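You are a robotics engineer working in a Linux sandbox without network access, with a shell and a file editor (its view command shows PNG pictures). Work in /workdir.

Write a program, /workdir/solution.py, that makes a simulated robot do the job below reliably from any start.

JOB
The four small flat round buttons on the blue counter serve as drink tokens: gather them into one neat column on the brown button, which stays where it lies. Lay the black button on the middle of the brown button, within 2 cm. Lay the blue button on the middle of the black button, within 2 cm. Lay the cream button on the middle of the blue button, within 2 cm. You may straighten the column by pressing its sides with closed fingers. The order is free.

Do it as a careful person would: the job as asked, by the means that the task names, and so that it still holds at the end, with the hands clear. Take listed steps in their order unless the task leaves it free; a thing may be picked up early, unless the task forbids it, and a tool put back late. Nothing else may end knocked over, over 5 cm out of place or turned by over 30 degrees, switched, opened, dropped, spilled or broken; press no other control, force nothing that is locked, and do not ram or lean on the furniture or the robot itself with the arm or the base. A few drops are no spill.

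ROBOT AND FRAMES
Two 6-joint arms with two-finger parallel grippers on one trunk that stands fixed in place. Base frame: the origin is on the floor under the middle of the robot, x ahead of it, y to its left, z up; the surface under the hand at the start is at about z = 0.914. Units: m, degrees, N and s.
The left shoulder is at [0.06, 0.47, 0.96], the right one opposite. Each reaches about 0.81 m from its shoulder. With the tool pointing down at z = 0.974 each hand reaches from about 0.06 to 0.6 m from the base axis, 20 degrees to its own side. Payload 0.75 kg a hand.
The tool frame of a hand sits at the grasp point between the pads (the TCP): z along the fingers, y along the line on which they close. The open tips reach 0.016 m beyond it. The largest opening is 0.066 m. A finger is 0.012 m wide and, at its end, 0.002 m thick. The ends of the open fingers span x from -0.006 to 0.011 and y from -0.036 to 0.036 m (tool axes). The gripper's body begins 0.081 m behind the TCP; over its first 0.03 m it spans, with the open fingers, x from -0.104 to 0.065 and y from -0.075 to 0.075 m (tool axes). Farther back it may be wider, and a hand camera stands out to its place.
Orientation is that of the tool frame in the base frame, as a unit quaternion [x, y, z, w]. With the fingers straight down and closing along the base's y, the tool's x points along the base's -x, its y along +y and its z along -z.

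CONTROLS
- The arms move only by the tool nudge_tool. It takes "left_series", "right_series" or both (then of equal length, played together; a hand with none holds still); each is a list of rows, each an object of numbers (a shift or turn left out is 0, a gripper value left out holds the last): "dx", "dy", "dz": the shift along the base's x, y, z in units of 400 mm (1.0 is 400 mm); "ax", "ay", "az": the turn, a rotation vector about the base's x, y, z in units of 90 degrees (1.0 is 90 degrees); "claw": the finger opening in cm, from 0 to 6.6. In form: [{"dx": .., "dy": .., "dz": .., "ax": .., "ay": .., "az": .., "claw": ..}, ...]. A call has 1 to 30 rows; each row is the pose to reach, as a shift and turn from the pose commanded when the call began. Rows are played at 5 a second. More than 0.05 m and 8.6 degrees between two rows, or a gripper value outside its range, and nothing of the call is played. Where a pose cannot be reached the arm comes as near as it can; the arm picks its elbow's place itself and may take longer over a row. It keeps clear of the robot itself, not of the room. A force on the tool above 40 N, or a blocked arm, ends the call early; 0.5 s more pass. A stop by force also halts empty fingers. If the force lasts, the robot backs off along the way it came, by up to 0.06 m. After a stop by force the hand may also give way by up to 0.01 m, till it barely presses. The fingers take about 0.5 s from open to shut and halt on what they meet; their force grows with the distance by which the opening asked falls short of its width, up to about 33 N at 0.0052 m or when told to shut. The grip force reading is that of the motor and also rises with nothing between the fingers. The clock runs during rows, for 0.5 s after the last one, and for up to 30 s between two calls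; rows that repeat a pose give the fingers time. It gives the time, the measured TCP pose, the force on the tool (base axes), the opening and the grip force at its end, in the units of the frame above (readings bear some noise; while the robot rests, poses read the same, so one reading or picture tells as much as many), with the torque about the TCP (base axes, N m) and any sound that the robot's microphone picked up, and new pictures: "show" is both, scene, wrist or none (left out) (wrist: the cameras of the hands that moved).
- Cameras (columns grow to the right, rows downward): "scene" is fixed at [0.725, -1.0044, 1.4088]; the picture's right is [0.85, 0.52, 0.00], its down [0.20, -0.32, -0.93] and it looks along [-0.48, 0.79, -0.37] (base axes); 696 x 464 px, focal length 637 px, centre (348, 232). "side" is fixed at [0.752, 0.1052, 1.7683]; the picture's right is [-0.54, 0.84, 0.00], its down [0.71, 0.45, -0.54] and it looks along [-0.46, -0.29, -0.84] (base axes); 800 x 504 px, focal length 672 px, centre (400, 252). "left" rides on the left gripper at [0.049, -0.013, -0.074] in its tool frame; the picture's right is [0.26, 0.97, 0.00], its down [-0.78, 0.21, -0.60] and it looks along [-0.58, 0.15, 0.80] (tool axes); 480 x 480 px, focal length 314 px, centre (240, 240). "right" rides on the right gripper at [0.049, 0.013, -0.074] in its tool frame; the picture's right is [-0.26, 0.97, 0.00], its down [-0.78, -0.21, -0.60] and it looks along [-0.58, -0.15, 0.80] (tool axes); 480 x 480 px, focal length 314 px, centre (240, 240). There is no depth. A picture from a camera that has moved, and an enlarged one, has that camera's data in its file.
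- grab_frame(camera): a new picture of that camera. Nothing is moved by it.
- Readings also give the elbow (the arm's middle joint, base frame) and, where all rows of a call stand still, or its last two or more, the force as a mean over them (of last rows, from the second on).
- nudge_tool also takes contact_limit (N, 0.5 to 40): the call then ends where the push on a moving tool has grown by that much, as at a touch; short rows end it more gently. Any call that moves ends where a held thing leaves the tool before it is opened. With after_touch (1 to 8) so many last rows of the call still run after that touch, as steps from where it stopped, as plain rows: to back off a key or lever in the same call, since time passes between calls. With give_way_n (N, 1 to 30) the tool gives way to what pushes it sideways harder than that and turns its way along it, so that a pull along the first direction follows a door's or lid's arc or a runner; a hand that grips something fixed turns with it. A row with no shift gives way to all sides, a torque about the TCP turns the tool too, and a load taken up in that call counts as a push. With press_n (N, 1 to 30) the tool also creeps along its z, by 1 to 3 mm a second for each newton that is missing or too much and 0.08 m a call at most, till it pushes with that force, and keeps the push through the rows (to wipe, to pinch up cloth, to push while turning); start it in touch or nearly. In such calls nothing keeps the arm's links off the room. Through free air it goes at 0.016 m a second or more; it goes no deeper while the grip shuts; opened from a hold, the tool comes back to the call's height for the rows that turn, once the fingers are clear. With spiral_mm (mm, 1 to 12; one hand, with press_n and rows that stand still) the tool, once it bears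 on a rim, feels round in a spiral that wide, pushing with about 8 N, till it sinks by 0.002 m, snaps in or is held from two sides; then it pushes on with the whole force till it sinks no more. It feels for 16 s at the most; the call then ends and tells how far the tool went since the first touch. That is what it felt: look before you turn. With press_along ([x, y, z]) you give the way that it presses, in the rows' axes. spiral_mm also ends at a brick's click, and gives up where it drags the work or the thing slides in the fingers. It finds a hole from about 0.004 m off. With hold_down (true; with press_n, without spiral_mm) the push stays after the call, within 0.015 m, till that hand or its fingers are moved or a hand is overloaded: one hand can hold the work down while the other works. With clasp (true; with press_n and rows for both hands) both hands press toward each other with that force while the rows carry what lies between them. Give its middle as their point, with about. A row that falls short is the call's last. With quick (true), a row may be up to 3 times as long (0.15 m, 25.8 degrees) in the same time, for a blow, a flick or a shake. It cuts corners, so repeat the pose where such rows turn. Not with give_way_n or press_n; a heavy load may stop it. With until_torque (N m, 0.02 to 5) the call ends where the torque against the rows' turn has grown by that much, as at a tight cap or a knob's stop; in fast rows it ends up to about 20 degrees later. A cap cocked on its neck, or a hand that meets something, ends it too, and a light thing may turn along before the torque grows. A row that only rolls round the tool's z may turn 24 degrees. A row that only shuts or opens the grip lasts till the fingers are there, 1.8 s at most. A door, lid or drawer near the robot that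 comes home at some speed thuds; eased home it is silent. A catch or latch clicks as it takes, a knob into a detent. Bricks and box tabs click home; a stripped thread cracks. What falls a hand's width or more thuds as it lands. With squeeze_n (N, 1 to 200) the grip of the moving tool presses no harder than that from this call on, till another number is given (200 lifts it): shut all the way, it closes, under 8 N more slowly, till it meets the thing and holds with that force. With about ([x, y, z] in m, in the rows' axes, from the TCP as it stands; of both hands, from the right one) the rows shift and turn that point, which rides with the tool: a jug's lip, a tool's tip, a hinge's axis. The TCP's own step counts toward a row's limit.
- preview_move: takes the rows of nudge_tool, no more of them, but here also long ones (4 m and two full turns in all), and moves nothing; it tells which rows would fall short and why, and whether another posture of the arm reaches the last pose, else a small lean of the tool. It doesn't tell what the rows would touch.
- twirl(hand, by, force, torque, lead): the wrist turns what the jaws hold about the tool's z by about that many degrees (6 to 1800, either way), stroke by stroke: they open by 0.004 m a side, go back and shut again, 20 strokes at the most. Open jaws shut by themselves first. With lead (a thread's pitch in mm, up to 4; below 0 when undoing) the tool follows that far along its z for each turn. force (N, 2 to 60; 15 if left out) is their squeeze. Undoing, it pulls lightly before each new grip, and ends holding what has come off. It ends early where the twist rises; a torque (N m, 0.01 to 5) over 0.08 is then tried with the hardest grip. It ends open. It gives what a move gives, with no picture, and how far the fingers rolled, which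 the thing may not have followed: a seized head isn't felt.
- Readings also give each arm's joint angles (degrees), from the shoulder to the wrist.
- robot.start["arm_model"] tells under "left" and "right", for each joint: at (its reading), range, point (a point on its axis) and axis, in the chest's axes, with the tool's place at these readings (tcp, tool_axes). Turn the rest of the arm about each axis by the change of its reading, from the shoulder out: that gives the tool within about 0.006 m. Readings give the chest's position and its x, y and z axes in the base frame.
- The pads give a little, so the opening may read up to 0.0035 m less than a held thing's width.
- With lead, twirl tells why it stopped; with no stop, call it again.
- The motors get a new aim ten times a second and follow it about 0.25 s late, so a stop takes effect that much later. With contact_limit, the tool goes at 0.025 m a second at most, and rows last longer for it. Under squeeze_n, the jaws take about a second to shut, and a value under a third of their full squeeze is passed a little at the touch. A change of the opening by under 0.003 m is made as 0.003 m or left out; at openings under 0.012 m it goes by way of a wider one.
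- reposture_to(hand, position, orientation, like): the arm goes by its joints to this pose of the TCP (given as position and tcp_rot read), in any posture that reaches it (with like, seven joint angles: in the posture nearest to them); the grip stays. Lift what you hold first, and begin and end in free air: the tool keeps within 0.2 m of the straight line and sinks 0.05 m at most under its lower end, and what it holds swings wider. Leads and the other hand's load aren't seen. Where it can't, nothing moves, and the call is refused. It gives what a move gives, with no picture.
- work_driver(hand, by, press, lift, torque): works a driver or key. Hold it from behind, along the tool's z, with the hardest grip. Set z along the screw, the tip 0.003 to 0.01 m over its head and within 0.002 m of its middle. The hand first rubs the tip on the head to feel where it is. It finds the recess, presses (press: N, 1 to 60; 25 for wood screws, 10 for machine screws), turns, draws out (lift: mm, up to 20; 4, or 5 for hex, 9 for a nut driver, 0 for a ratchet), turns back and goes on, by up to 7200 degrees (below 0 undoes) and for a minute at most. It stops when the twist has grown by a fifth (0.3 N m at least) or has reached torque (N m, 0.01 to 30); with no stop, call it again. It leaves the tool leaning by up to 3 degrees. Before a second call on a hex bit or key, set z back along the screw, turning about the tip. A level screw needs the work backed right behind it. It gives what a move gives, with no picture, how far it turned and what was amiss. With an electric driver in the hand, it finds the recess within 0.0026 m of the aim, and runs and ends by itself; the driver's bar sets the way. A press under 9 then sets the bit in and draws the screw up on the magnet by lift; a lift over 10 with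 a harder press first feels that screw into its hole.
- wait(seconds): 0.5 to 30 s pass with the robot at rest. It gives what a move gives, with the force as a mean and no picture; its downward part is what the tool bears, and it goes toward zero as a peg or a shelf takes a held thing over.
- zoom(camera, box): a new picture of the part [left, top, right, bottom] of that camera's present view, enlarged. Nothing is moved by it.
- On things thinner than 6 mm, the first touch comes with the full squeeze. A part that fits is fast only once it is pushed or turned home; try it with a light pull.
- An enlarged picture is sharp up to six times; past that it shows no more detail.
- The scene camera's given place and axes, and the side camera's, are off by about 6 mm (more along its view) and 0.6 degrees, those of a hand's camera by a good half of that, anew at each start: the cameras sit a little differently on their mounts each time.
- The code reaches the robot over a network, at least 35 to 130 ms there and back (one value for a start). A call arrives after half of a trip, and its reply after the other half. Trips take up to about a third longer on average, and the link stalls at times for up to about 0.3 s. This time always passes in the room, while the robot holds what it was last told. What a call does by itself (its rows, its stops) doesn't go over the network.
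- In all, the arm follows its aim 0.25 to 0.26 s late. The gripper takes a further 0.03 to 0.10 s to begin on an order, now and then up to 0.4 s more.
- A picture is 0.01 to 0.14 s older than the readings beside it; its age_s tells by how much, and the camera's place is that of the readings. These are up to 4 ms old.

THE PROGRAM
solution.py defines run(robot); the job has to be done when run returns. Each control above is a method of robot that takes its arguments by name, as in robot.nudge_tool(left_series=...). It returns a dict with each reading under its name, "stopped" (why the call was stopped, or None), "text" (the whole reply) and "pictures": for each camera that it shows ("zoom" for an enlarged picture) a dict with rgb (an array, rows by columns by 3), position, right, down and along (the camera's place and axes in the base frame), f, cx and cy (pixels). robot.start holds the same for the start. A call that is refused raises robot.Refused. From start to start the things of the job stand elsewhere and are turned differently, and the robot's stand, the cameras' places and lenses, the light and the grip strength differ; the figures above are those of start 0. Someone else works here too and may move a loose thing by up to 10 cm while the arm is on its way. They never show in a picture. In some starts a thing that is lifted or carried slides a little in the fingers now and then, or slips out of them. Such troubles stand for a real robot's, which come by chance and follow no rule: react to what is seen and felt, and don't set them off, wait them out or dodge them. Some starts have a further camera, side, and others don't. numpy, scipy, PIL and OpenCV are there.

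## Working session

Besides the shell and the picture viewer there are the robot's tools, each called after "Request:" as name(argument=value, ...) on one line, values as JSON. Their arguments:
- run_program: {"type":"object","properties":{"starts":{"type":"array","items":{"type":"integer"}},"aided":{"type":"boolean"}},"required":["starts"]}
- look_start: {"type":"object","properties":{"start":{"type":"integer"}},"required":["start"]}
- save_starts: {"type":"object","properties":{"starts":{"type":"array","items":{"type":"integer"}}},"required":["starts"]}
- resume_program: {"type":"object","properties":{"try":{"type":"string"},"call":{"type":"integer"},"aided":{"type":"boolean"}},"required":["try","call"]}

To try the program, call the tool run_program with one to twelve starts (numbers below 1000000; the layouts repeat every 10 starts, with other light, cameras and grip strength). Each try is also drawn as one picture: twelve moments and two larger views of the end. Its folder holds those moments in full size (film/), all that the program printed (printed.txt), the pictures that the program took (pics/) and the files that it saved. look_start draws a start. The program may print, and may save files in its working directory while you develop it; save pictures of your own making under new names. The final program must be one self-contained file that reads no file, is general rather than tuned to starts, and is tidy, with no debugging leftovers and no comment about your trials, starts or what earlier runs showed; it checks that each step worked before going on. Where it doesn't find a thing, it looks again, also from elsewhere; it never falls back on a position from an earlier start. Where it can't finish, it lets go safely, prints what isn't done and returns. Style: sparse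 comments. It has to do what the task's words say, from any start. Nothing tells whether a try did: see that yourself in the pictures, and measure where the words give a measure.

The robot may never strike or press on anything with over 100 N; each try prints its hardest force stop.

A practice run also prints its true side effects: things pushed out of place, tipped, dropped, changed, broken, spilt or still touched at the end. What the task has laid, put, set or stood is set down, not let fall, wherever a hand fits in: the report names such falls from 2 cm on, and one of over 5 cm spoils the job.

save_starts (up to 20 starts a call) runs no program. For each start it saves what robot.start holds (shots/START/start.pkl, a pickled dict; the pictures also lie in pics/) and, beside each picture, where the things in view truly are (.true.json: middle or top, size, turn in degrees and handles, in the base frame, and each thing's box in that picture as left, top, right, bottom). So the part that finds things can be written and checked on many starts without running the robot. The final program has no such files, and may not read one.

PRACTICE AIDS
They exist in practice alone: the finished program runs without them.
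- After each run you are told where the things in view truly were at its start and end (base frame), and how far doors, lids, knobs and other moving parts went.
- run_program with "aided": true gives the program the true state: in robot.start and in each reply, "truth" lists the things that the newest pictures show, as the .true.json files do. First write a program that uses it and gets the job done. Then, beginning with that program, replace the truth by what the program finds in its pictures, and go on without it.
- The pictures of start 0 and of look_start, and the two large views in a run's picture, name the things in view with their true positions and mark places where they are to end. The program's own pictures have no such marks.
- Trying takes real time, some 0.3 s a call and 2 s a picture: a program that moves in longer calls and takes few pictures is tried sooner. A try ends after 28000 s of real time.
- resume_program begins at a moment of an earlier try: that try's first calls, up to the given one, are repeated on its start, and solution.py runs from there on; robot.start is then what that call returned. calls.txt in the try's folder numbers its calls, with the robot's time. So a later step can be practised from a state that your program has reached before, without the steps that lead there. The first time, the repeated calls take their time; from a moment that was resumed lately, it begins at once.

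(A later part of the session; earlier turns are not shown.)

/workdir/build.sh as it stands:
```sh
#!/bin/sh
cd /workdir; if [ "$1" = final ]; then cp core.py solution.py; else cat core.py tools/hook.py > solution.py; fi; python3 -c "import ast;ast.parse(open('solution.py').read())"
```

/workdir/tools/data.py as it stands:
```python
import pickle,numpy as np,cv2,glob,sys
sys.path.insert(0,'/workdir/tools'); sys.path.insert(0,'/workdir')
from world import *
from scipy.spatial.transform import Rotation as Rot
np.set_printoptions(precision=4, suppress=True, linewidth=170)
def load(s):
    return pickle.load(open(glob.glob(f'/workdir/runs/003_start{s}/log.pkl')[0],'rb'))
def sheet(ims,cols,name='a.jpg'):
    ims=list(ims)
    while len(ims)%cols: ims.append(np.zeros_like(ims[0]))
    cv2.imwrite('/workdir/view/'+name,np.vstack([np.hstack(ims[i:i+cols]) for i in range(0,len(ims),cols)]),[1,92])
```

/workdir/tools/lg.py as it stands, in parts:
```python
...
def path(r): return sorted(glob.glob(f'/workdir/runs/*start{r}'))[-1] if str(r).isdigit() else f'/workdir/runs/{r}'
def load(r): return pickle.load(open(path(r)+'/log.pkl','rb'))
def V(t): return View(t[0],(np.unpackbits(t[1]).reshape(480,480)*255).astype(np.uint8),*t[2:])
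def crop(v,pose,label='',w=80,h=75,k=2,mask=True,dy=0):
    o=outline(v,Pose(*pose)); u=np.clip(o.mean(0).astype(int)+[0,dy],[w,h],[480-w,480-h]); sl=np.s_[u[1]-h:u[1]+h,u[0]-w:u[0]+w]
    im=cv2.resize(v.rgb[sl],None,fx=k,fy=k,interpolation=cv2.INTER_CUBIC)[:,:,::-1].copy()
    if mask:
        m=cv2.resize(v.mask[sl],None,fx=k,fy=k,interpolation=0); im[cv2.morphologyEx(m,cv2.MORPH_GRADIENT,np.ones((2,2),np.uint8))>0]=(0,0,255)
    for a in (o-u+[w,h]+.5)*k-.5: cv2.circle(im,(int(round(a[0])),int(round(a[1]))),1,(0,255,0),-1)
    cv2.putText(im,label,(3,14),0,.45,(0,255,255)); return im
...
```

```bash
cd /workdir; grep -E "seen|  ! [pit]|grip 0" runs/018_start115/trace.txt | awk '/left the tool/{f=1} f' | cut -c1-150 | head -22; python3 tools/tab.py 18 | grep -E "lean (30|35|40)" | cut -c1-150; python3 - <<'EOF'
import sys; sys.path.insert(0,'/workdir/tools')
from lg import *
L,F=load('018_start115'); i0=[i for i,l in enumerate(L) if l[2].get('stopped')][0]; T=[]; last=None
for k,i,v,a,o in F:
    if k=='fit' and i0<i<i0+75 and i!=last: T.append(crop(V(v[-1]),o,f'{i} s{o[3]:.2f} '+'F'*o[2],w=53,h=50,k=2)); last=i
sheet(T[:18],6)
EOF
```

```text
   r cream lean 35 pinch n3 z1.5 w0.0234 | lay n6 gap 2.7 top 49 [2.1,-0.3,-1.3]t0/1.16 shift ahead -2.5 side 0.8 z 4.7
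   l brown lean 30 pinch n3 z0.5 w0.0236 | lay n4 gap 78.1 top 198  shift ahead 11.2 side -5.1 z -0.1
   r black lean 40 pinch n4 z2.0 w0.0249 | lay n5 gap 3.5 top 26 [5.1,0.3,-1.9]t0/1.42 shift ahead -0.1 side -0.6 z 3.6
   r cream lean 35 pinch n3 z0.7 w0.0236 | lay n6 gap 4.9 top 35 [2.9,0.1,-2.5]t0/0.80 shift ahead -1.8 side -1.0 z 4.4
   r black lean 30 pinch n3 z0.9 w0.0235 | lay n7 gap 3.9 top 24 [1.8,-0.4,-1.6]t0/1.37 shift ahead 0.1 side 0.9 z 3.8
   l cream lean 35 pinch n4 z1.5 w0.0238 | lay n7 gap 2.0 top 39 [1.3,1.1,-1.7]t0/0.78 shift ahead -2.1 side -0.4 z 4.9
   r blue  lean 40 pinch n3 z0.7 w0.0235 | lay n6 gap 3.7 top 38 [6.3,-0.3,-1.1]t0/1.45 shift ahead -2.4 side 0.7 z 3.8
   l black lean 30 pinch n3 z0.2 w0.024 | lay n5 gap 0.0 top 22  shift ahead 44.5 side -96.2 z 3.4
   l blue  lean 30 pinch n4 z1.7 w0.0235 | lay n4 gap 3.7 top 30 [2.7,0.3,-2.1]t0/0.97 shift ahead -1.5 side 1.1 z 4.4
```

View /workdir/view/a.jpg

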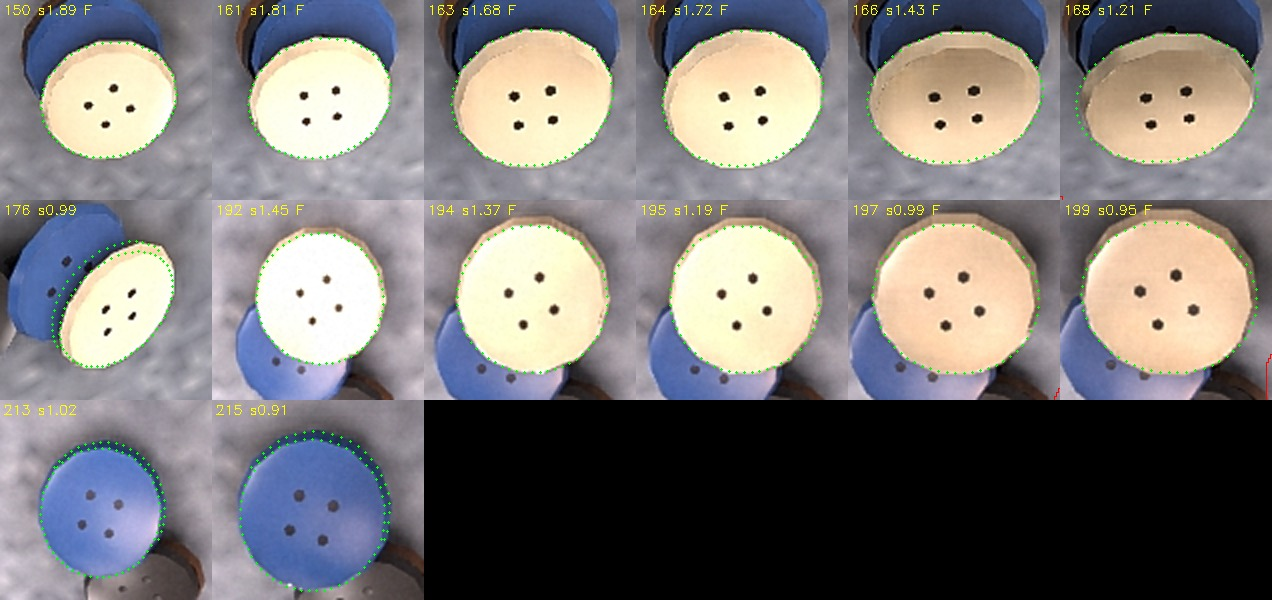

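```bash
cd /workdir && ./build.sh final && cmp core.py solution.py && echo same && wc -l solution.py && sed -n 1,330p solution.py
```

```text
same
865 solution.py
"""Stack the black, blue and cream buttons on the brown one, guided by the hand cameras."""
import itertools
from collections import Counter, namedtuple
from contextlib import suppress
from typing import NamedTuple

import cv2
import numpy as np
from scipy import ndimage
from scipy.optimize import least_squares, lsq_linear, minimize
from scipy.spatial.transform import Rotation

ORDER = ("brown", "black", "blue", "cream")
# Direction of a face's contrast with the counter, in the plane of (redder, brighter).
HUES = {"black": -82, "brown": -30, "blue": -156, "cream": 56}
COUNTER = 0.914
RADIUS, WAIST, RIM_RADIUS, THICKNESS = 0.013, 0.0015, 0.0123, 0.004
UP = np.array([0.0, 0.0, 1.0])
# The fingertips' edge that is lowest when the hand leans, in the tool frame.
TIP = np.array([0.008, 0.0, 0.016])
WRIST = np.array([0.0, 0.0, -0.2])
WIDE, OPEN = 6.6, 4.2
# Light, since a hard squeeze would shoot a slipping button across the counter.
SQUEEZE = 5
# Left under the fingertips at release: if they bear on the button below, they drag it as they open.
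GAP = 0.003
HOVER = 0.027
ROW_UNITS = np.repeat([0.4, np.pi / 2], 3)
JOINTS = [0, 1, 3, 4, 5, 6]
# How far a joint's command has to lead it before friction lets it move.
PLAY = np.radians([0.12, 1.0, 0.35, 0.08, 0.15, 0.1])
OPPONENT = np.array([[1 / 3, 1.2, 0], [1 / 3, -1.2, 1.2], [1 / 3, 0, -1.2]], np.float32)
FINGER = np.array([(0.0085, 0, 0.016), (0.0085, 0.002, 0.016), (-0.002, 0, 0.016), (-0.002, 0.002, 0.016),
                   (0.019, 0, -0.03), (0.019, 0.028, -0.03), (-0.032, 0, -0.05), (-0.032, 0.03, -0.05),
                   (0.019, 0.03, -0.05)])
HAND_BOXES = [((-0.003, -0.025, -0.015), (0.01, 0.025, 0.016)), ((-0.015, -0.04, -0.045), (0.02, 0.04, -0.015)),
              ((-0.028, -0.062, -0.07), (0.028, 0.062, -0.045)), ((-0.03, -0.078, -0.11), (0.035, 0.078, -0.07)),
              ((-0.107, -0.022, -0.135), (-0.03, 0.022, -0.095)), ((0.03, -0.03, -0.1), (0.065, 0.03, -0.07)),
              ((-0.035, -0.04, -0.235), (0.035, 0.04, -0.11))]

Site = namedtuple("Site", "pose axes error ground")
Route = namedtuple("Route", "merit arm lean pick place")


class Pose(NamedTuple):
    """How a button lies: the middle of its lower side, its axes, and how clearly that outline shows."""
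    foot: np.ndarray
    tilt: np.ndarray = np.eye(3)
    flipped: bool = False
    support: float = 0.0

    @property
    def slant(self):
        return np.degrees(np.arccos(min(self.tilt[2, 2], 1.0)))


class Trouble(Exception):
    """A step did not work out."""


class Missing(Trouble):
    """A button is not where it was last seen."""


def turn(vector):
    return Rotation.from_rotvec(vector).as_matrix()


def unit(vector):
    return vector / np.linalg.norm(vector, axis=-1, keepdims=True)


def apart(a, b):
    return np.linalg.norm((a - b)[..., :2], axis=-1)


def turn_between(start, end):
    return Rotation.from_matrix(end @ start.T).as_rotvec()


def attitude(yaw, lean):
    """Tool axes with the fingers leaning from straight down toward the bearing yaw."""
    return Rotation.from_euler("ZY", [yaw, 180 - lean], degrees=True).as_matrix()


def ahead(axes):
    return unit(np.cross(axes[:, 1], UP))


def hover(foot, axes, height):
    """A place for the fingertips above a spot, drawn back along the fingers so that the spot stays in the picture."""
    return foot + HOVER * UP - 0.002 * ahead(axes) + (height - HOVER) * axes[:, 2] / axes[2, 2]


def circle(radius, z, angles):
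    return np.column_stack([radius * np.cos(angles), radius * np.sin(angles), np.full(len(angles), z)])


def around(count):
    return np.linspace(0, 2 * np.pi, count, endpoint=False)


def plane_grid(low, high, step, z):
    x, y = np.meshgrid(np.arange(low[0], high[0], step), np.arange(low[1], high[1], step), indexing="ij")
    return np.dstack([x, y, np.full_like(x, z)])


def blur(image, sigma):
    return cv2.GaussianBlur(image, (0, 0), sigma)


def remap(image, pixels):
    pixels = np.clip(pixels, -1e4, 1e4).astype(np.float32)
    return cv2.remap(image, pixels[..., 0], pixels[..., 1], cv2.INTER_LINEAR)


def tone(rgb):
    return np.sqrt(rgb.astype(np.float32) + 8) @ OPPONENT


class View:
    """A picture with its pinhole camera, which hangs on the tool point pivot."""

    def __init__(self, rgb, mask, focal, centre, axes, place, pivot):
        self.rgb, self.mask, self.focal, self.centre = rgb, mask, focal, centre
        self.axes, self.place, self.pivot = axes, place, pivot

    def moved(self, rotation, shift=0.0):
        place = self.pivot + rotation @ (self.place - self.pivot) + shift
        return View(self.rgb, self.mask, self.focal, self.centre, rotation @ self.axes, place, self.pivot + shift)

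    def without(self, *bodies):
        mask = self.mask.copy()
        for points in bodies:
            hull = cv2.convexHull(np.round(self.project(points)).astype(np.int32))
            cv2.fillConvexPoly(mask, hull, 0)
            cv2.polylines(mask, [hull], True, 0, 5)
        return View(self.rgb, mask, self.focal, self.centre, self.axes, self.place, self.pivot)

    def project(self, points):
        local = (points - self.place) @ self.axes
        return local[..., :2] / np.maximum(local[..., 2:], 1e-4) * self.focal + self.centre

    def cast(self, pixels, z):
        rays = np.insert((pixels - self.centre) / self.focal, 2, 1.0, axis=-1) @ self.axes.T
        return self.place + rays * (z - self.place[2]) / rays[..., 2:]

    def sample(self, points):
        """The colours at a 2-D array of points, and which of them are in plain sight."""
        pixels = self.project(points)
        return remap(self.rgb, pixels).astype(np.float32), remap(self.mask, pixels) == 255


def camera_slip(views, axes, width):
    """How far the camera sits from its given place, in tool axes, going by the fingertips in its pictures."""
    view = views[-1]
    grey = np.sort([cv2.cvtColor(v.rgb, cv2.COLOR_RGB2GRAY) for v in views], axis=0)[-2].astype(np.float32)
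    corners, pixels = [], []
    for side in (-1, 1):
        corner = view.pivot + axes @ (TIP + [0, side * width / 2, 0])
        expected = view.project(corner)
        left, top = (expected - 35).astype(int)
        window = cv2.resize(grey[top:top + 90, left:left + 70], None, fx=4, fy=4, interpolation=cv2.INTER_CUBIC)
        dark = (window < np.percentile(window, [4, 60]).mean()).astype(np.uint8)
        _, labels, stats, _ = cv2.connectedComponentsWithStats(dark)
        finger = np.argwhere(labels == 1 + stats[1:, cv2.CC_STAT_AREA].argmax())[:, ::-1]
        pointing = view.project(corner + axes @ [0.0006, -0.0005 * side, 0.0006]) - expected
        corners.append(corner)
        pixels.append((finger[np.argmax(finger @ pointing)] + 0.5) / 4 - 0.5 + [left, top])
    return least_squares(lambda slip: (view.project(np.array(corners) - axes @ slip) - pixels).ravel(),
                         np.zeros(3)).x


def speckle(view, grid, step):
    rgb, seen = view.sample(grid)
    grey = np.log(rgb.mean(2) + 5)
    valid = (seen & (grey > 3.7)).astype(np.float32)
    fine = blur(grey, 0.0007 / step) - blur(grey * valid, 0.003 / step) / (blur(valid, 0.003 / step) + 1e-6)
    return np.clip(fine, -0.1, 0.1) * valid, cv2.erode(valid, np.ones((33, 33), np.uint8))


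def match_counter(a, b, grid, step, reach):
    """Pixels in two views that show the same patches of counter."""
    (first, seen), (second, also_seen) = speckle(a, grid, step), speckle(b, grid, step)
    r, s = 14, int(reach / step)
    here, there = [], []
    for i, j in itertools.product(*(range(r + s, size - r - s, r) for size in seen.shape)):
        if not seen[i, j]:
            continue
        fit = cv2.matchTemplate(second[i - r - s:i + r + s + 1, j - r - s:j + r + s + 1],
                                first[i - r:i + r + 1, j - r:j + r + 1], cv2.TM_CCOEFF_NORMED)
        _, best, _, (m, n) = cv2.minMaxLoc(fit)
        if best > 0.6 and 0 < m < 2 * s and 0 < n < 2 * s and also_seen[i + n - s, j + m - s]:
            before, after = fit[[n - 1, n], [m, m - 1]], fit[[n + 1, n], [m, m + 1]]
            shift = np.array([n - s, m - s]) + 0.5 * (after - before) / (2 * best - before - after + 1e-9)
            here.append(grid[i, j])
            there.append(grid[i, j] + step * np.append(shift, 0))
    return a.project(np.reshape(here, (-1, 3))), b.project(np.reshape(there, (-1, 3)))


def align(views, ground, low, high, step, reaches, slack):
    """The hand's attitude error and the counter's height that make its speckle agree between views."""
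    prior = np.concatenate([[0.06] * 3, [0.01], np.tile([slack] * 3 + [0.0005] * 3, len(views))])

    def corrected(x):
        return [v.moved(turn(own[:3]) @ turn(x[:3]), own[3:]) for v, own in zip(views, x[4:].reshape(-1, 6))]

    def gaps(x):
        now, z = corrected(x), ground + x[3]
        return np.vstack([(a.cast(u, z) - b.cast(v, z))[:, :2] for a, b, (u, v) in zip(now, now[1:], matches)])

    def residuals(x, tolerance):
        gap = gaps(x) / tolerance
        return np.append(gap / np.sqrt(1 + (gap ** 2).sum(1, keepdims=True) / 2), x / prior)

    x = np.zeros(len(prior))
    for reach in reaches:
        now, grid = corrected(x), plane_grid(low, high, step, ground + x[3])
        matches = [match_counter(a, b, grid, step, reach) for a, b in zip(now, now[1:])]
        for tolerance in (reach / 4, reach / 16, step / 2):
            x = least_squares(residuals, x, x_scale=prior, max_nfev=15, args=(tolerance,)).x
    if (np.linalg.norm(gaps(x), axis=1) < step).sum() < 12:
        raise Trouble("the counter does not show well enough")
    return turn(x[:3]), ground + x[3], corrected(x)


def stereo_points(a, b, size=400, focal=250.0):
    baseline, right = np.linalg.norm(b.place - a.place), unit(b.place - a.place)
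    down = unit(np.cross(a.axes[:, 2] + b.axes[:, 2], right))
    shifts = 16 * int(np.ceil(focal * baseline / 0.16 / 16))
    u, v = np.meshgrid(np.arange(-shifts, size) - size / 2, np.arange(size) - size / 2)
    rays = np.cross(right, down) + (u[..., None] * right + v[..., None] * down) / focal
    matcher = cv2.StereoSGBM_create(0, shifts, 5, 600, 2400, 1, 15, 15, 100, 1, cv2.STEREO_SGBM_MODE_HH)
    shift = matcher.compute(*(w.sample(w.place + rays)[0].astype(np.uint8) for w in (a, b))) / 16
    depth = focal * baseline / np.maximum(shift, 0.1)
    points = a.place + rays * depth[..., None]
    return points[(depth < 1) & a.sample(points)[1] & b.sample(points)[1]]


class Obstacles:
    """What stands on the counter, from stereo between neighbouring views."""
    LOW, CELL, SHAPE = np.array([0.1, -0.7, COUNTER]), 0.01, (75, 140, 36)

    def __init__(self, sweeps):
        votes, hit = np.zeros(self.SHAPE, int), np.zeros(self.SHAPE, bool)
        for views in sweeps:
            for pair in [*zip(views, views[1:]), *zip(views, views[2:])]:
                cells = np.round((stereo_points(*pair) - self.LOW) / self.CELL)
                filled = np.histogramdd(cells, [np.arange(n + 1) - 0.5 for n in self.SHAPE])[0] >= 4
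                filled[:, :, :2] = False
                votes += ndimage.maximum_filter(filled, 3)
                hit |= filled
        self.distance = ndimage.distance_transform_edt(~(hit & (votes >= 3))) * self.CELL
        self.hand = np.vstack([list(itertools.product(*(np.linspace(a, b, int((b - a) / 0.015) + 2)
                                                        for a, b in zip(*box)))) for box in HAND_BOXES]) - TIP

    def clearance(self, tip, axes):
        cells = (tip + self.hand @ axes.T - self.LOW) / self.CELL
        return ndimage.map_coordinates(self.distance, cells.T, order=1, mode="nearest").min()


def rim_map(view, grid, step):
    """How well each place is ringed by an edge of a button's size, and how much of that ring is in sight."""
    rgb, seen = view.sample(grid)
    smooth = blur(tone(rgb), 1.0)
    du, dv = cv2.Sobel(smooth, -1, 1, 0) / 8, cv2.Sobel(smooth, -1, 0, 1) / 8
    size = np.sqrt((du ** 2 + dv ** 2).sum(2))
    weight = seen / (size + 0.5 * blur(size, 3) + 0.06)
    total = np.zeros((*seen.shape, 2), np.float32)
    for c, s, _ in circle(1, 0, around(32)[:16]).tolist():
        edge = (np.linalg.norm(c * du + s * dv, axis=2) - np.linalg.norm(c * dv - s * du, axis=2)) * weight
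        for r in (RIM_RADIUS / step, -RIM_RADIUS / step):
            total += cv2.warpAffine(np.dstack([edge, seen]), np.array([[1, 0, r * c], [0, 1, r * s]]),
                                    seen.shape[::-1])
    return total / 32


def colour_of(views, top):
    """The name that fits a face's colour, if any, and how patchy the colour around it is."""
    points = top + np.array([circle(r / 1000, 0, around(24)) for r in (2, 7, 9, 10.5, 21, 27, 33, 39)])
    readings = []
    for view in views:
        rgb, seen = view.sample(points)
        face, surround = rgb[:4][seen[:4]], np.log(rgb[4:][seen[4:]] + 12)
        if len(face) >= 60 and len(surround) >= 30:
            ground = np.median(surround, axis=0)
            contrast = np.log(face + 12).mean(0) - ground
            patchy = np.percentile(abs((surround - ground) @ [1, 0, -1]), 75)
            readings.append((contrast[0] - contrast[2], contrast.mean(), (face.min(1) > 235).mean(), patchy))
    if not readings:
        return None, 0.0
    redder, brighter, overexposed, patchy = np.mean(readings, axis=0)
    if overexposed > 0.7:
        return "cream", patchy
    off = {name: abs((np.degrees(np.arctan2(brighter, redder)) - hue + 180) % 360 - 180) for name, hue in HUES.items()}
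    name = min(off, key=off.get)
    return name if off[name] < 28 and np.hypot(redder, brighter) > 0.11 else None, patchy


def find_buttons(views, low, high, heights, step, least):
    """For each colour in sight, a score and the middle of the button's underside; patterned cloth counts against."""
    found = {}
    for z in heights:
        grid = plane_grid(low, high, step, z + THICKNESS)
        total = sum(rim_map(view, grid, step) for view in views)
        score = total[..., 0] / np.maximum(total[..., 1], 1.2)
        peaks = (score == ndimage.maximum_filter(score, int(0.02 / step))) & (score > least)
        for value, top in zip(score[peaks], grid[peaks]):
            name, patchy = colour_of(views, top)
            value -= np.interp(patchy, [0.06, 0.13, 0.5], [0, 0.14, 0.4])
            if name and value > found.get(name, (least,))[0]:
                found[name] = (value, top - THICKNESS * UP)
    return found


def outline(view, pose, lag=0.0):
    """Pixels along a button's rim and the near half of its waist; upside down, it shows but one edge."""
    if pose.flipped:
        points = circle(RADIUS, 0.0037, around(56) + lag)
    else:
        toward = (view.place - pose.foot) @ pose.tilt
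        near = np.arctan2(toward[1], toward[0]) + np.radians(np.linspace(-80, 80, 25))
        points = np.vstack([circle(RIM_RADIUS, THICKNESS, around(56) + lag), circle(RADIUS, WAIST, near + lag)])
    return view.project(pose.foot + points @ pose.tilt.T)


def edge_profiles(view, pose, basis):
    """Edge strength across each outline point, and how far each basis step moves that point across."""
    pixels = outline(view, pose)
    along = unit(outline(view, pose, 0.01) - pixels)
```

```bash
cd /workdir && sed -n 331,900p solution.py
```

```text
    across = along[:, ::-1] * [1, -1]
    strip = pixels[:, None] + across[:, None] * np.arange(-30, 30.1, 0.5)[:, None]
    image = tone(view.rgb)
    profile = np.mean([remap(image, strip + s * along[:, None]) for s in (-1.5, 0, 1.5)], axis=0)
    edge = 2 * np.linalg.norm(ndimage.gaussian_filter1d(profile, 1.6, axis=1, order=1), axis=2)
    edge /= ndimage.gaussian_filter1d(edge, 8, axis=1) + 0.15
    seen = remap(view.mask, strip) == 255
    nudged = np.array([outline(view, pose._replace(foot=pose.foot + step / 100)) for step in basis])
    return np.where(seen, edge - 0.7, 0.0), 100 * ((nudged - pixels) * across).sum(2)


def fit_button(views, pose, reach, depth):
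    """Refine a button's place by its outline."""
    steps = np.array(list(itertools.product(*(np.linspace(-1, 1, n) for n in (17, 17, 9)))))

    def support(x):
        index = 2 * (x @ slope + 30)
        rows = np.broadcast_to(np.arange(len(edge)), index.shape)
        return ndimage.map_coordinates(edge, [rows, index], order=1).mean(-1)

    for span in (1.0, 0.3):
        ray = unit(pose.foot - views[-1].place)
        side = unit(np.cross(ray, UP))
        basis = span * np.array([reach * side, reach * np.cross(ray, side), depth * ray])
        edges, slopes = zip(*(edge_profiles(view, pose, basis) for view in views))
        edge, slope = np.vstack(edges), np.hstack(slopes)
        x = steps[support(steps).argmax()]
        x = minimize(lambda x: -support(x), x, method="Nelder-Mead",
                     options=dict(xatol=0.005, fatol=1e-4, initial_simplex=x + 0.1 * np.eye(4, 3))).x
        pose = pose._replace(foot=pose.foot + x @ basis, support=support(x))
    return pose


def pose_button(views, top, ground):
    """The outline that fits best near a face: lying at some level or, failing that, leaning on a neighbour."""
    def fits(height, reach, tilt):
        face = views[-1].cast(views[-1].project(top), ground + height + THICKNESS * tilt[2, 2])
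        return [fit_button(views, Pose(face - THICKNESS * tilt[:, 2], tilt, flipped), reach, 0.0025)
                for flipped in (False, True)]

    def merit(pose):
        return pose.support - 0.33 * pose.flipped - 0.12 * (pose.slant > 0)

    poses = [pose for level in range(len(ORDER)) for pose in fits(THICKNESS * level, 0.002, np.eye(3))]
    best = max(poses, key=merit)
    if merit(best) < (1.0 if best.foot[2] > ground + THICKNESS / 2 else 0.75):
        for slant, axis in itertools.product(np.radians([12, 25, 38]), circle(1, 0, around(12))):
            poses += fits(RADIUS * np.sin(slant), 0.005, turn(slant * axis))
    return max(poses, key=merit)


def locate_buttons(views, middle, reach, ground, step):
    """The poses of the buttons around a place; those far from its middle have to show clearly."""
    heights = ground + THICKNESS * np.arange(len(ORDER))
    found = find_buttons(views, middle - reach, middle + reach, heights, step, 0.3)
    poses = {name: pose_button(views, foot + THICKNESS * UP, ground) for name, (_, foot) in found.items()}
    return {name: pose for name, pose in poses.items() if pose.support > 0.5 or apart(pose.foot, middle) < 0.035}


def locate_held(view, tip, axes, level_axes, flipped):
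    """How a button sits in the hand, from its tip and in its axes; it may have slid on the pads or tipped."""
    holds, merits = [], []
    for tilts in ((0, -4, 4), (-8, 8, -13, 13, -19, 19, -26, 26)):
        for degrees, slide in itertools.product(tilts, (-0.006, -0.002, 0.002, 0.006, 0.01)):
            tilt = turn(np.radians([0, degrees, 0])) @ level_axes
            pose = fit_button([view], Pose(tip + slide * ahead(axes), axes @ tilt, flipped), 0.003, 0.003)
            holds.append(pose._replace(foot=(pose.foot - tip) @ axes, tilt=tilt))
            merits.append(pose.support - 0.005 * abs(degrees) - 20 * abs(pose.foot[2] - tip[2] + 0.001))
        if max(merits) > 0.65:
            break
    return holds[np.argmax(merits)]


class Arm:
    """One arm, whose soft joints stick short of their command and whose readings miss the hand's true attitude."""

    def __init__(self, robot, side):
        self.robot, self.side, self.sign = robot, side, 1 if side == "left" else -1
        self.reading = robot.start
        self.model = {key: np.array(value) for key, value in robot.start["arm_model"][side].items()}
        self.shoulder = self.model["point"][1] + robot.start["chest position"]
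        self.command = self.tcp, self.read_axes
        self.error, self.slip, self.ground = np.eye(3), None, COUNTER
        self.shut, self.parked = False, False

    @property
    def tcp(self):
        return np.array(self.reading[self.side + "_position"])

    @property
    def read_axes(self):
        return Rotation.from_quat(self.reading[self.side + "_tcp_rot"]).as_matrix()

    @property
    def axes(self):
        return self.error @ self.read_axes

    @property
    def tip(self):
        return self.tcp + self.axes @ TIP

    @property
    def width(self):
        return self.reading[self.side + "_width"]

    @property
    def holding(self):
        return self.shut and self.width > 0.002

    def jacobian(self, angles):
        frame, origin, axes, points = np.eye(3), np.zeros(3), [], []
        for axis, point, at, angle in zip(*(self.model[key][JOINTS] for key in ("axis", "point", "at")), angles):
            axes.append(frame @ axis)
            points.append(frame @ point + origin)
            frame = frame @ turn(axis * (angle - np.radians(at)))
            origin = points[-1] - frame @ point
        return np.vstack([np.cross(axes, frame @ self.model["tcp"] + origin - points).T, np.transpose(axes)])

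    def twist_to(self, tcp, read_axes):
        return np.append(tcp - self.tcp, turn_between(self.read_axes, read_axes))

    def play(self, rows, **options):
        self.parked = False
        try:
            self.reading = self.robot.nudge_tool(**{self.side + "_series": rows}, **options)
        except self.robot.Refused as refusal:
            self.command = self.tcp, self.read_axes
            raise Trouble(f"the {self.side} arm refused a move: {refusal}") from refusal
        reason = self.reading["stopped"]
        if reason:
            self.reading = self.robot.wait(seconds=1.5)
            self.command = self.tcp, self.read_axes
            raise Trouble(reason)

    def move(self, tip, axes=None, pace=0.025):
        """Go straight to a pose, leading each joint through its friction, and come to rest without strain.

        With no axes it is a fine step down, in which the wrist spares shoulder and elbow from turning back.
        """
        goal_axes = self.axes if axes is None else axes
        twist = self.twist_to(tip - goal_axes @ TIP, self.error.T @ goal_axes)
        angles = np.radians(self.reading[self.side + "_joint angles"])[JOINTS]
        if axes is None:
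            jacobian, weights = self.jacobian(angles), np.repeat([1, 0.02], 3)
            least = [-np.inf, 0, 0, -np.inf, -np.inf, -np.inf]
            twist = jacobian @ lsq_linear(weights[:, None] * jacobian, weights * twist, (least, np.inf), "bvls").x
        count = int(2 + max(np.linalg.norm(twist[:3]) / pace, np.linalg.norm(twist[3:]) / 0.07))
        if count > 27:
            self.move((self.tip + tip) / 2, turn(turn_between(self.axes, goal_axes) / 2) @ self.axes, pace)
            return self.move(tip, goal_axes, pace)
        shares, rows = (1 - np.cos(np.linspace(0, np.pi, count + 1))) / 2, []
        for before, share in zip(shares, shares[1:]):
            jacobian = self.jacobian(angles)
            rates = np.linalg.lstsq(jacobian, twist, rcond=0.005)[0]
            angles += rates * (share - before)
            rows.append(twist * share + jacobian @ (PLAY * np.clip(rates / 0.001, -1, 1)))
        rows = (np.array(rows + rows[-1:] * 2 + [twist]) - self.twist_to(*self.command)) / ROW_UNITS
        goal = self.tcp + twist[:3], turn(twist[3:]) @ self.read_axes
        self.play([dict(zip(("dx", "dy", "dz", "ax", "ay", "az"), row)) for row in rows.tolist()])
        # What a lift misses is friction; what other moves miss is mostly sag, which the next one has to make up.
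        # A wide miss means that the pose was out of reach and has not been commanded at all.
        miss = self.twist_to(*goal)
        stuck = miss * (0.0 if np.linalg.norm(miss[:3]) > 0.02 else 1.0 if twist[2] > 0.008 else 0.4)
        self.command = self.tcp + stuck[:3], turn(stuck[3:]) @ self.read_axes

    def settle(self, tip, axes):
        for _ in range(3):
            self.move(tip, axes, pace=0.015)
            if np.linalg.norm(self.tip - tip) < 0.006:
                break

    def rise(self, z):
        for extra in (0.0, 0.008, 0.016):
            if self.tip[2] < z - 0.008:
                self.move(np.append(self.tip[:2], z + extra), self.axes, pace=0.015)

    def grip(self, claw):
        self.shut = claw == 0
        self.play([{"claw": claw}] * 4, squeeze_n=SQUEEZE)

    def look(self):
        picture = self.robot.grab_frame(camera=self.side)["pictures"][self.side]
        rgb = np.asarray(picture["rgb"])
        axes = Rotation.from_matrix(np.column_stack([picture[k] for k in ("right", "down", "along")])).as_matrix()
        view = View(rgb, np.full(rgb.shape[:2], 255, np.uint8), picture["f"],
                    np.array([picture["cx"], picture["cy"]]) - 0.5, axes, np.array(picture["position"]), self.tcp)
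        view = view.moved(self.error)
        return view if self.slip is None else self.fitted(view, self.axes)

    def fitted(self, view, axes):
        """The view from the camera's true seat, with the fingers masked."""
        view = view.moved(np.eye(3))
        view.place = view.place + axes @ self.slip
        finger = FINGER + [0, max(self.width / 2, RADIUS + 0.0005), 0]
        return view.without(*(view.pivot + (finger * [1, side, 1]) @ axes.T for side in (-1, 1)))

    def true_up(self, views, low, high, step, reaches, slack):
        rotation, self.ground, aligned = align(views, self.ground, low, high, step, reaches, slack)
        self.error = rotation @ self.error
        return [view.moved(rotation) for view in views], aligned

    def sweep(self, x, height, lean):
        """Aligned pictures from along this arm's half of the counter."""
        views, attitudes = [], []
        for y, yaw in zip(np.linspace(0.41, 0.05, 7), np.linspace(0, -30, 7)):
            self.move(np.array([x, self.sign * y, COUNTER + height]), attitude(self.sign * yaw, lean))
            views.append(self.look())
            attitudes.append(self.axes)
        if self.slip is None:
            self.slip = camera_slip(views, self.axes, self.width)
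            views = [self.fitted(view, axes) for view, axes in zip(views, attitudes)]
        middle = self.sign * 0.18
        return self.true_up(views, (0.22, middle - 0.36), (0.66, middle + 0.36), 0.001, (0.018, 0.005), 0.004)[1]

    def home_in(self, measure, axes, across, under):
        """Come straight down on a goal that is measured anew on the way; back up and retry after a bad landing."""
        goal, landings, levels = measure(), 0, []
        for _ in range(20):
            height = self.tip[2] - goal[2]
            levels.append(self.tip[2])
            if height > 0.0024 and len(levels) > 4 and np.ptp(levels[-5:]) < 0.001:
                raise Trouble("something holds the hand up")
            if height > 0.006:
                self.move(goal + 0.4 * height * UP, axes if height > 0.015 else None, pace=0.005)
            elif height > 0.0003 + 0.0007 * min(landings, 3):
                self.move(goal, pace=0.003)
                landings += 1
            elif apart(goal, self.tip) < across and height > -under:
                return
            else:
                self.move(self.tip + 0.012 * UP, axes, pace=0.005)
                across, landings = 1.25 * across, 0
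            if self.tip[2] > goal[2] + 0.003:
                goal = measure()
        raise Trouble("the hand did not line up")


class Job:
    def __init__(self, robot):
        self.arms = [Arm(robot, side) for side in ("left", "right")]
        self.spots, self.bare, self.obstacles = {}, [], None
        self.stacked, self.in_the_way = 1, None
        self.surveys, self.setbacks, self.misses = 0, Counter(), Counter()

    def note(self, name, foot):
        """Remember where a button lies; the top of the column stands for those under it."""
        for each in ORDER[:self.stacked] if name == ORDER[self.stacked - 1] else [name]:
            self.spots[each] = np.append(foot[:2], COUNTER)

    def park(self, arm):
        if not arm.parked:
            arm.rise(COUNTER + (0.08 if self.obstacles else 0.17))
            self.travel(arm, np.array([0.27, arm.sign * 0.42, COUNTER + 0.19]), attitude(0, 10))
            arm.grip(WIDE)
            arm.parked = True

    def travel(self, arm, goal, axes, pace=0.025):
        """Go to a pose by the lowest and straightest way that keeps clear of things."""
        start, start_axes = arm.tip, arm.axes
        spin = turn_between(start_axes, axes)
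        aside = np.cross(goal - start, UP) / max(apart(goal, start), 0.01)
        ways = [[(start + lift * UP, 0.0), ((start + goal) / 2 + lift * UP + detour * aside, 0.5),
                 (goal + lift * UP, 1.0), (goal, 1.0)]
                for lift in (0, 0.03, 0.06, 0.1) for detour in (0, 0.05, -0.05, 0.1, -0.1)]

        def room(way):
            return min(self.obstacles.clearance(a + (b - a) * f, turn(spin * (u + (v - u) * f)) @ start_axes)
                       for (a, u), (b, v) in zip([(start, 0.0)] + way, way) for f in np.linspace(0, 1, 8))

        way = ways[0]
        if self.obstacles:
            rooms = np.minimum([room(way) for way in ways], 0.035)
            way = ways[np.argmax(rooms > rooms.max() - 0.005)]
        for tip, share in way[-1:] if way is ways[0] else way:
            if np.linalg.norm(tip - arm.tip) > 0.005 or share == 1:
                arm.move(tip, turn(spin * share) @ start_axes, pace)

    def survey(self):
        """Sweep with both hand cameras to find the buttons and what stands around them."""
        x, height, lean = ((0.26, 0.19, 10), (0.28, 0.16, 20), (0.24, 0.17, 0))[self.surveys % 3]
        self.surveys += 1
        sweeps, finds = [], []
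        for arm in self.arms:
            for each in self.arms:
                self.park(each)
            views = arm.sweep(x, height, lean)
            views = [view.moved(np.eye(3), (COUNTER - arm.ground) * UP) for view in views]
            middle = arm.sign * 0.1
            sweeps.append(views)
            finds.append(find_buttons(views, (0.17, middle - 0.38), (0.7, middle + 0.38), [COUNTER], 0.00125, 0.37))
        pairs = [finds[1][name][1] - finds[0][name][1] for name in finds[0] if name in finds[1]]
        half = np.median([d for d in pairs if np.linalg.norm(d) < 0.06] or [np.zeros(3)], axis=0) / 2
        self.obstacles = Obstacles([[view.moved(np.eye(3), arm.sign * half) for view in views]
                                    for arm, views in zip(self.arms, sweeps)])
        for name in ORDER[self.stacked - 1:]:
            seen = [(found[name][0], found[name][1] + arm.sign * half)
                    for arm, found in zip(self.arms, finds) if name in found]
            if seen:
                self.note(name, max(seen, key=lambda each: each[0])[1])
        self.bare += [spot for spot in self.spots.values() if all(apart(spot, old) > 0.03 for old in self.bare)]

    def stances(self, arm, spot):
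        """For each lean of the hand within reach, the merit and axes of its best bearing over a spot."""
        bearing = np.degrees(np.arctan2(*(spot - arm.shoulder)[1::-1]))
        others = [other for other in self.spots.values() if 0.004 < apart(other, spot) < 0.08]
        best = {}
        for lean, swing in itertools.product(range(15, 41, 5), range(-60, 61, 15)):
            axes = attitude(bearing + swing, lean)
            stretch = np.linalg.norm(spot + 0.04 * UP + axes @ (WRIST - TIP) - arm.shoulder)
            if stretch > 0.595:
                continue
            room = min(self.obstacles.clearance(tip, axes)
                       for tip in (spot, spot + 0.04 * UP, spot + 0.08 * UP, hover(spot, axes, 0.07)))
            jaws = spot + np.outer([-0.028, -0.014, 0.014, 0.028], axes[:, 1])
            crowding = max([0.0] + [0.025 - apart(jaws, other).min() for other in others])
            merit = (min(room, 0.04) - 3 * crowding - 0.4 * max(0.0, stretch - 0.545)
                     - 1e-4 * abs(swing) - 4e-4 * abs(lean - 20))
            if lean not in best or merit > best[lean][0]:
                best[lean] = (merit, axes)
        return best

    def route(self, start, end):
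        """The best arm and attitudes for a transfer; one lean at both ends keeps the button level."""
        routes = [Route(-np.inf, None, None, None, None)]
        for arm in self.arms:
            picks, places = self.stances(arm, start), self.stances(arm, end)
            for lean in picks.keys() & places.keys():
                worse, better = sorted([picks[lean][0], places[lean][0]])
                merit = 0.8 * worse + 0.2 * better - 0.003 * self.setbacks[arm, lean]
                routes.append(Route(merit, arm, lean, picks[lean][1], places[lean][1]))
        return max(routes, key=lambda route: route.merit)

    def stopover(self, name):
        """The bare place on the counter that serves best on a button's way to the column, and its merit."""
        places = [a + (b - a) * share for a, b in itertools.combinations(self.bare, 2)
                  for share in (0, 0.25, 0.5, 0.75, 1)]
        places = [place for place in places if min(apart(place, spot) for spot in self.spots.values()) > 0.05]
        merits = [self.route(self.spots[name], place).merit + self.route(place, self.spots["brown"]).merit
                  for place in places]
        return max(zip(merits, places), key=lambda each: each[0], default=(-np.inf, None))

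    def inspect(self, arm, spot, axes, name=None):
        """Come down over a spot with an empty hand; true up the hand there and measure the named button."""
        for other in self.arms:
            if other is not arm:
                self.park(other)
        arm.rise(arm.ground + 0.05)
        foot = np.append(spot[:2], arm.ground)
        self.travel(arm, hover(foot, axes, 0.09), axes)
        if abs(arm.width - OPEN / 100) > 0.004:
            arm.grip(OPEN)
        views = [arm.look()]
        arm.settle(hover(foot, axes, 0.055), axes)
        views.append(arm.look())
        views, aligned = arm.true_up(views, foot - 0.12, foot + 0.12, 0.0007, (0.008, 0.003), 0.001)
        seen = locate_buttons(aligned, foot, 0.13, arm.ground, 0.001)
        self.review({each: pose.foot for each, pose in seen.items()}, name, spot)
        foot = seen[name].foot if name else np.append(spot[:2], arm.ground)
        if apart(hover(foot, axes, 0.055), arm.tip) > 0.013:
            arm.settle(hover(foot, axes, 0.048), axes)
        arm.settle(hover(foot, axes, HOVER), axes)
        views.append(arm.look())
        _, aligned = arm.true_up(views, foot - 0.12, foot + 0.12, 0.0007, (0.003,), 0.001)
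        if name is None:
            return Site(Pose(np.append(spot[:2], arm.ground)), axes, arm.error, arm.ground)
        seen = locate_buttons(aligned[1:], foot, 0.04, arm.ground, 0.0008)
        if name not in seen:
            raise Trouble(f"the {name} button went out of sight")
        return Site(seen[name], axes, arm.error, arm.ground)

    def review(self, seen, wanted, spot):
        """Take note of the buttons in sight, and give up the approach if what they show bears on it."""
        loose = [name for name in ORDER[self.stacked:] if name in seen and name != wanted]
        if wanted in seen:
            on_top = [name for name in loose if apart(seen[name], seen[wanted]) < 0.027
                      and (wanted in ORDER[:self.stacked] or seen[name][2] > seen[wanted][2] + 0.001)]
        else:
            on_top = [name for name in loose if apart(seen[name], spot) < 0.04]
        for name in ORDER[self.stacked - 1:]:
            if name in seen:
                self.note(name, seen[name])
        if on_top:
            self.in_the_way = max(on_top, key=lambda name: seen[name][2])
            raise Trouble(f"the {self.in_the_way} button is in the way")
        if wanted and wanted not in seen:
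            raise Missing(f"the {wanted} button is not where it was")
        if wanted and apart(seen[wanted], spot) > 0.035:
            raise Trouble(f"the {wanted} button has moved")

    def pinch(self, arm, name, site):
        """Take a button by its edge, with the fingertips just clear of what it lies on."""
        pose = site.pose
        raised = pose.foot[2] > site.ground + 0.0028 and not pose.slant
        bottom = max(site.ground, pose.foot[2] - 0.005)

        def measure():
            nonlocal pose
            pose = fit_button([arm.look()], pose, 0.002, 0.0015)
            if pose.support < 0.2:
                raise Trouble(f"the {name} button went out of sight")
            aim = pose.foot - (0.0025 if pose.slant else 0.001) * ahead(site.axes)
            z = pose.foot[2] + 0.0014 if raised else np.clip(pose.foot[2], bottom - 0.0015, bottom) + 0.0003
            return np.append(aim[:2], z - 0.0008 * min(self.misses[name], 3))

        arm.home_in(measure, site.axes, 0.0025, 0.0012 if raised else 0.01)
        arm.grip(0)
        if not 0.019 < arm.width < 0.028:
            self.misses[name] += 1
            arm.grip(OPEN)
            raise Trouble(f"the fingers missed the {name} button")

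    def carry(self, arm, site, height):
        """Take the held button over a site, low enough that a slip does no harm."""
        arm.rise(max(arm.tip[2] + 0.015, arm.ground + THICKNESS * self.stacked + 0.02))
        arm.error, arm.ground = site.error, site.ground
        self.travel(arm, site.pose.foot + height * UP, site.axes, pace=0.015)

    def set_down(self, arm, site):
        self.carry(arm, site, 0.025)
        with suppress(Trouble):
            arm.home_in(lambda: site.pose.foot + GAP * UP, site.axes, 0.006, 0.01)
        arm.grip(OPEN)

    def stack(self, arm, site, below, flipped):
        """Lay the held button on the middle of another; gives where that one lay just before."""
        level_axes, hold, target = arm.axes.T, None, site.pose

        def held():
            return hold._replace(foot=arm.tip + arm.axes @ hold.foot, tilt=arm.axes @ hold.tilt)

        def measure():
            nonlocal hold, target
            if not arm.holding:
                raise Trouble("the button slipped out")
            view = arm.look()
            if hold is None or fit_button([view], held(), 0.0003, 0.0003).support < 0.8 * hold.support:
                hold = locate_held(view, arm.tip, arm.axes, level_axes, flipped)
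            pose = held()
            if pose.support < 0.35 or pose.slant > 16:
                raise Trouble("the button sits askew in the fingers")
            body = pose.foot + np.vstack([circle(RADIUS, z, around(16)) for z in (0, THICKNESS)]) @ pose.tilt.T
            if pose.foot[2] - target.foot[2] > 0.019:
                target = fit_button([view.without(body)], target, 0.003, 0.001)
                if target.support < 0.3:
                    raise Trouble(f"the {below} button is not where it was")
            drop = max(GAP, arm.tip[2] - body[:, 2].min() + 0.001)
            return np.append((target.foot - pose.foot + arm.tip)[:2], target.foot[2] + THICKNESS + drop)

        self.carry(arm, site, THICKNESS + HOVER)
        arm.home_in(measure, site.axes, 0.0016, 0.0012)
        arm.grip(OPEN)
        return target.foot

    def transfer(self, name, spot, below=None):
        """Move a button to a bare spot, or onto the top of the column."""
        route = self.route(self.spots[name], spot)
        arm = route.arm
        if arm is None:
            raise Missing(f"the {name} button is out of reach")
        self.setbacks[arm, route.lean] += 1
        end = self.inspect(arm, spot, route.place, below)
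        sunk = end.pose.foot[2] < end.ground + THICKNESS * (self.stacked - 1.6)
        if below and self.stacked > 1 and (sunk or end.pose.slant):
            self.stacked -= 1
            raise Trouble(f"the {below} button has come off the column")
        start = self.inspect(arm, self.spots[name], route.pick, name)
        if below and start.pose.slant:
            self.in_the_way = name
            raise Trouble(f"the {name} button has to be laid flat first")
        self.pinch(arm, name, start)
        try:
            target = self.stack(arm, end, below, start.pose.flipped) if below else None
        finally:
            if arm.holding:
                self.set_down(arm, start if below else end)
            self.note(name, arm.tip)
        if below:
            shift = self.inspect(arm, target, route.place, name).pose.foot - target
            if np.linalg.norm(shift[:2]) > 0.005 or shift[2] < THICKNESS / 2:
                raise Trouble(f"the {name} button does not lie on the middle of the {below} one")
            self.stacked += 1
        self.setbacks.clear()

    def step(self):
        name, below = ORDER[self.stacked], ORDER[self.stacked - 1]
        stray, self.in_the_way = self.in_the_way, None
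        if name not in self.spots or below not in self.spots:
            raise Missing("not all the buttons have been found")
        merit = self.route(self.spots[name], self.spots[below]).merit
        if stray or merit < 0:
            relay_merit, place = self.stopover(stray or name)
            if place is not None and (stray or relay_merit > 2 * merit + 0.06):
                return self.transfer(stray or name, place)
        self.transfer(name, self.spots[below], below)

    def empty_hands(self):
        for arm in self.arms:
            if arm.holding:
                _, place = self.stopover("brown")
                foot = np.append((arm.tip if place is None else place)[:2], arm.ground)
                self.set_down(arm, Site(Pose(foot), arm.axes, arm.error, arm.ground))

    def work(self):
        lost = True
        for _ in range(30):
            if self.stacked == len(ORDER) or (lost and self.surveys >= 7):
                break
            try:
                self.empty_hands()
                if lost:
                    self.survey()
                    lost = False
                self.step()
            except (Trouble, ValueError, cv2.error) as trouble:
                print(f"Looking again: {trouble}.")
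                lost = lost or isinstance(trouble, Missing)

    def withdraw(self):
        for _, arm in itertools.product(range(2), self.arms):
            with suppress(Trouble):
                self.empty_hands()
                self.park(arm)


def run(robot):
    job = Job(robot)
    try:
        job.work()
    except Exception as error:
        print(f"Giving up: {error!r}.")
    job.withdraw()
    if job.stacked == len(ORDER):
        print("Done: the black, blue and cream buttons stand on the brown one.")
    else:
        print("Not done: these buttons are not on the column:", ", ".join(ORDER[job.stacked:]))
```

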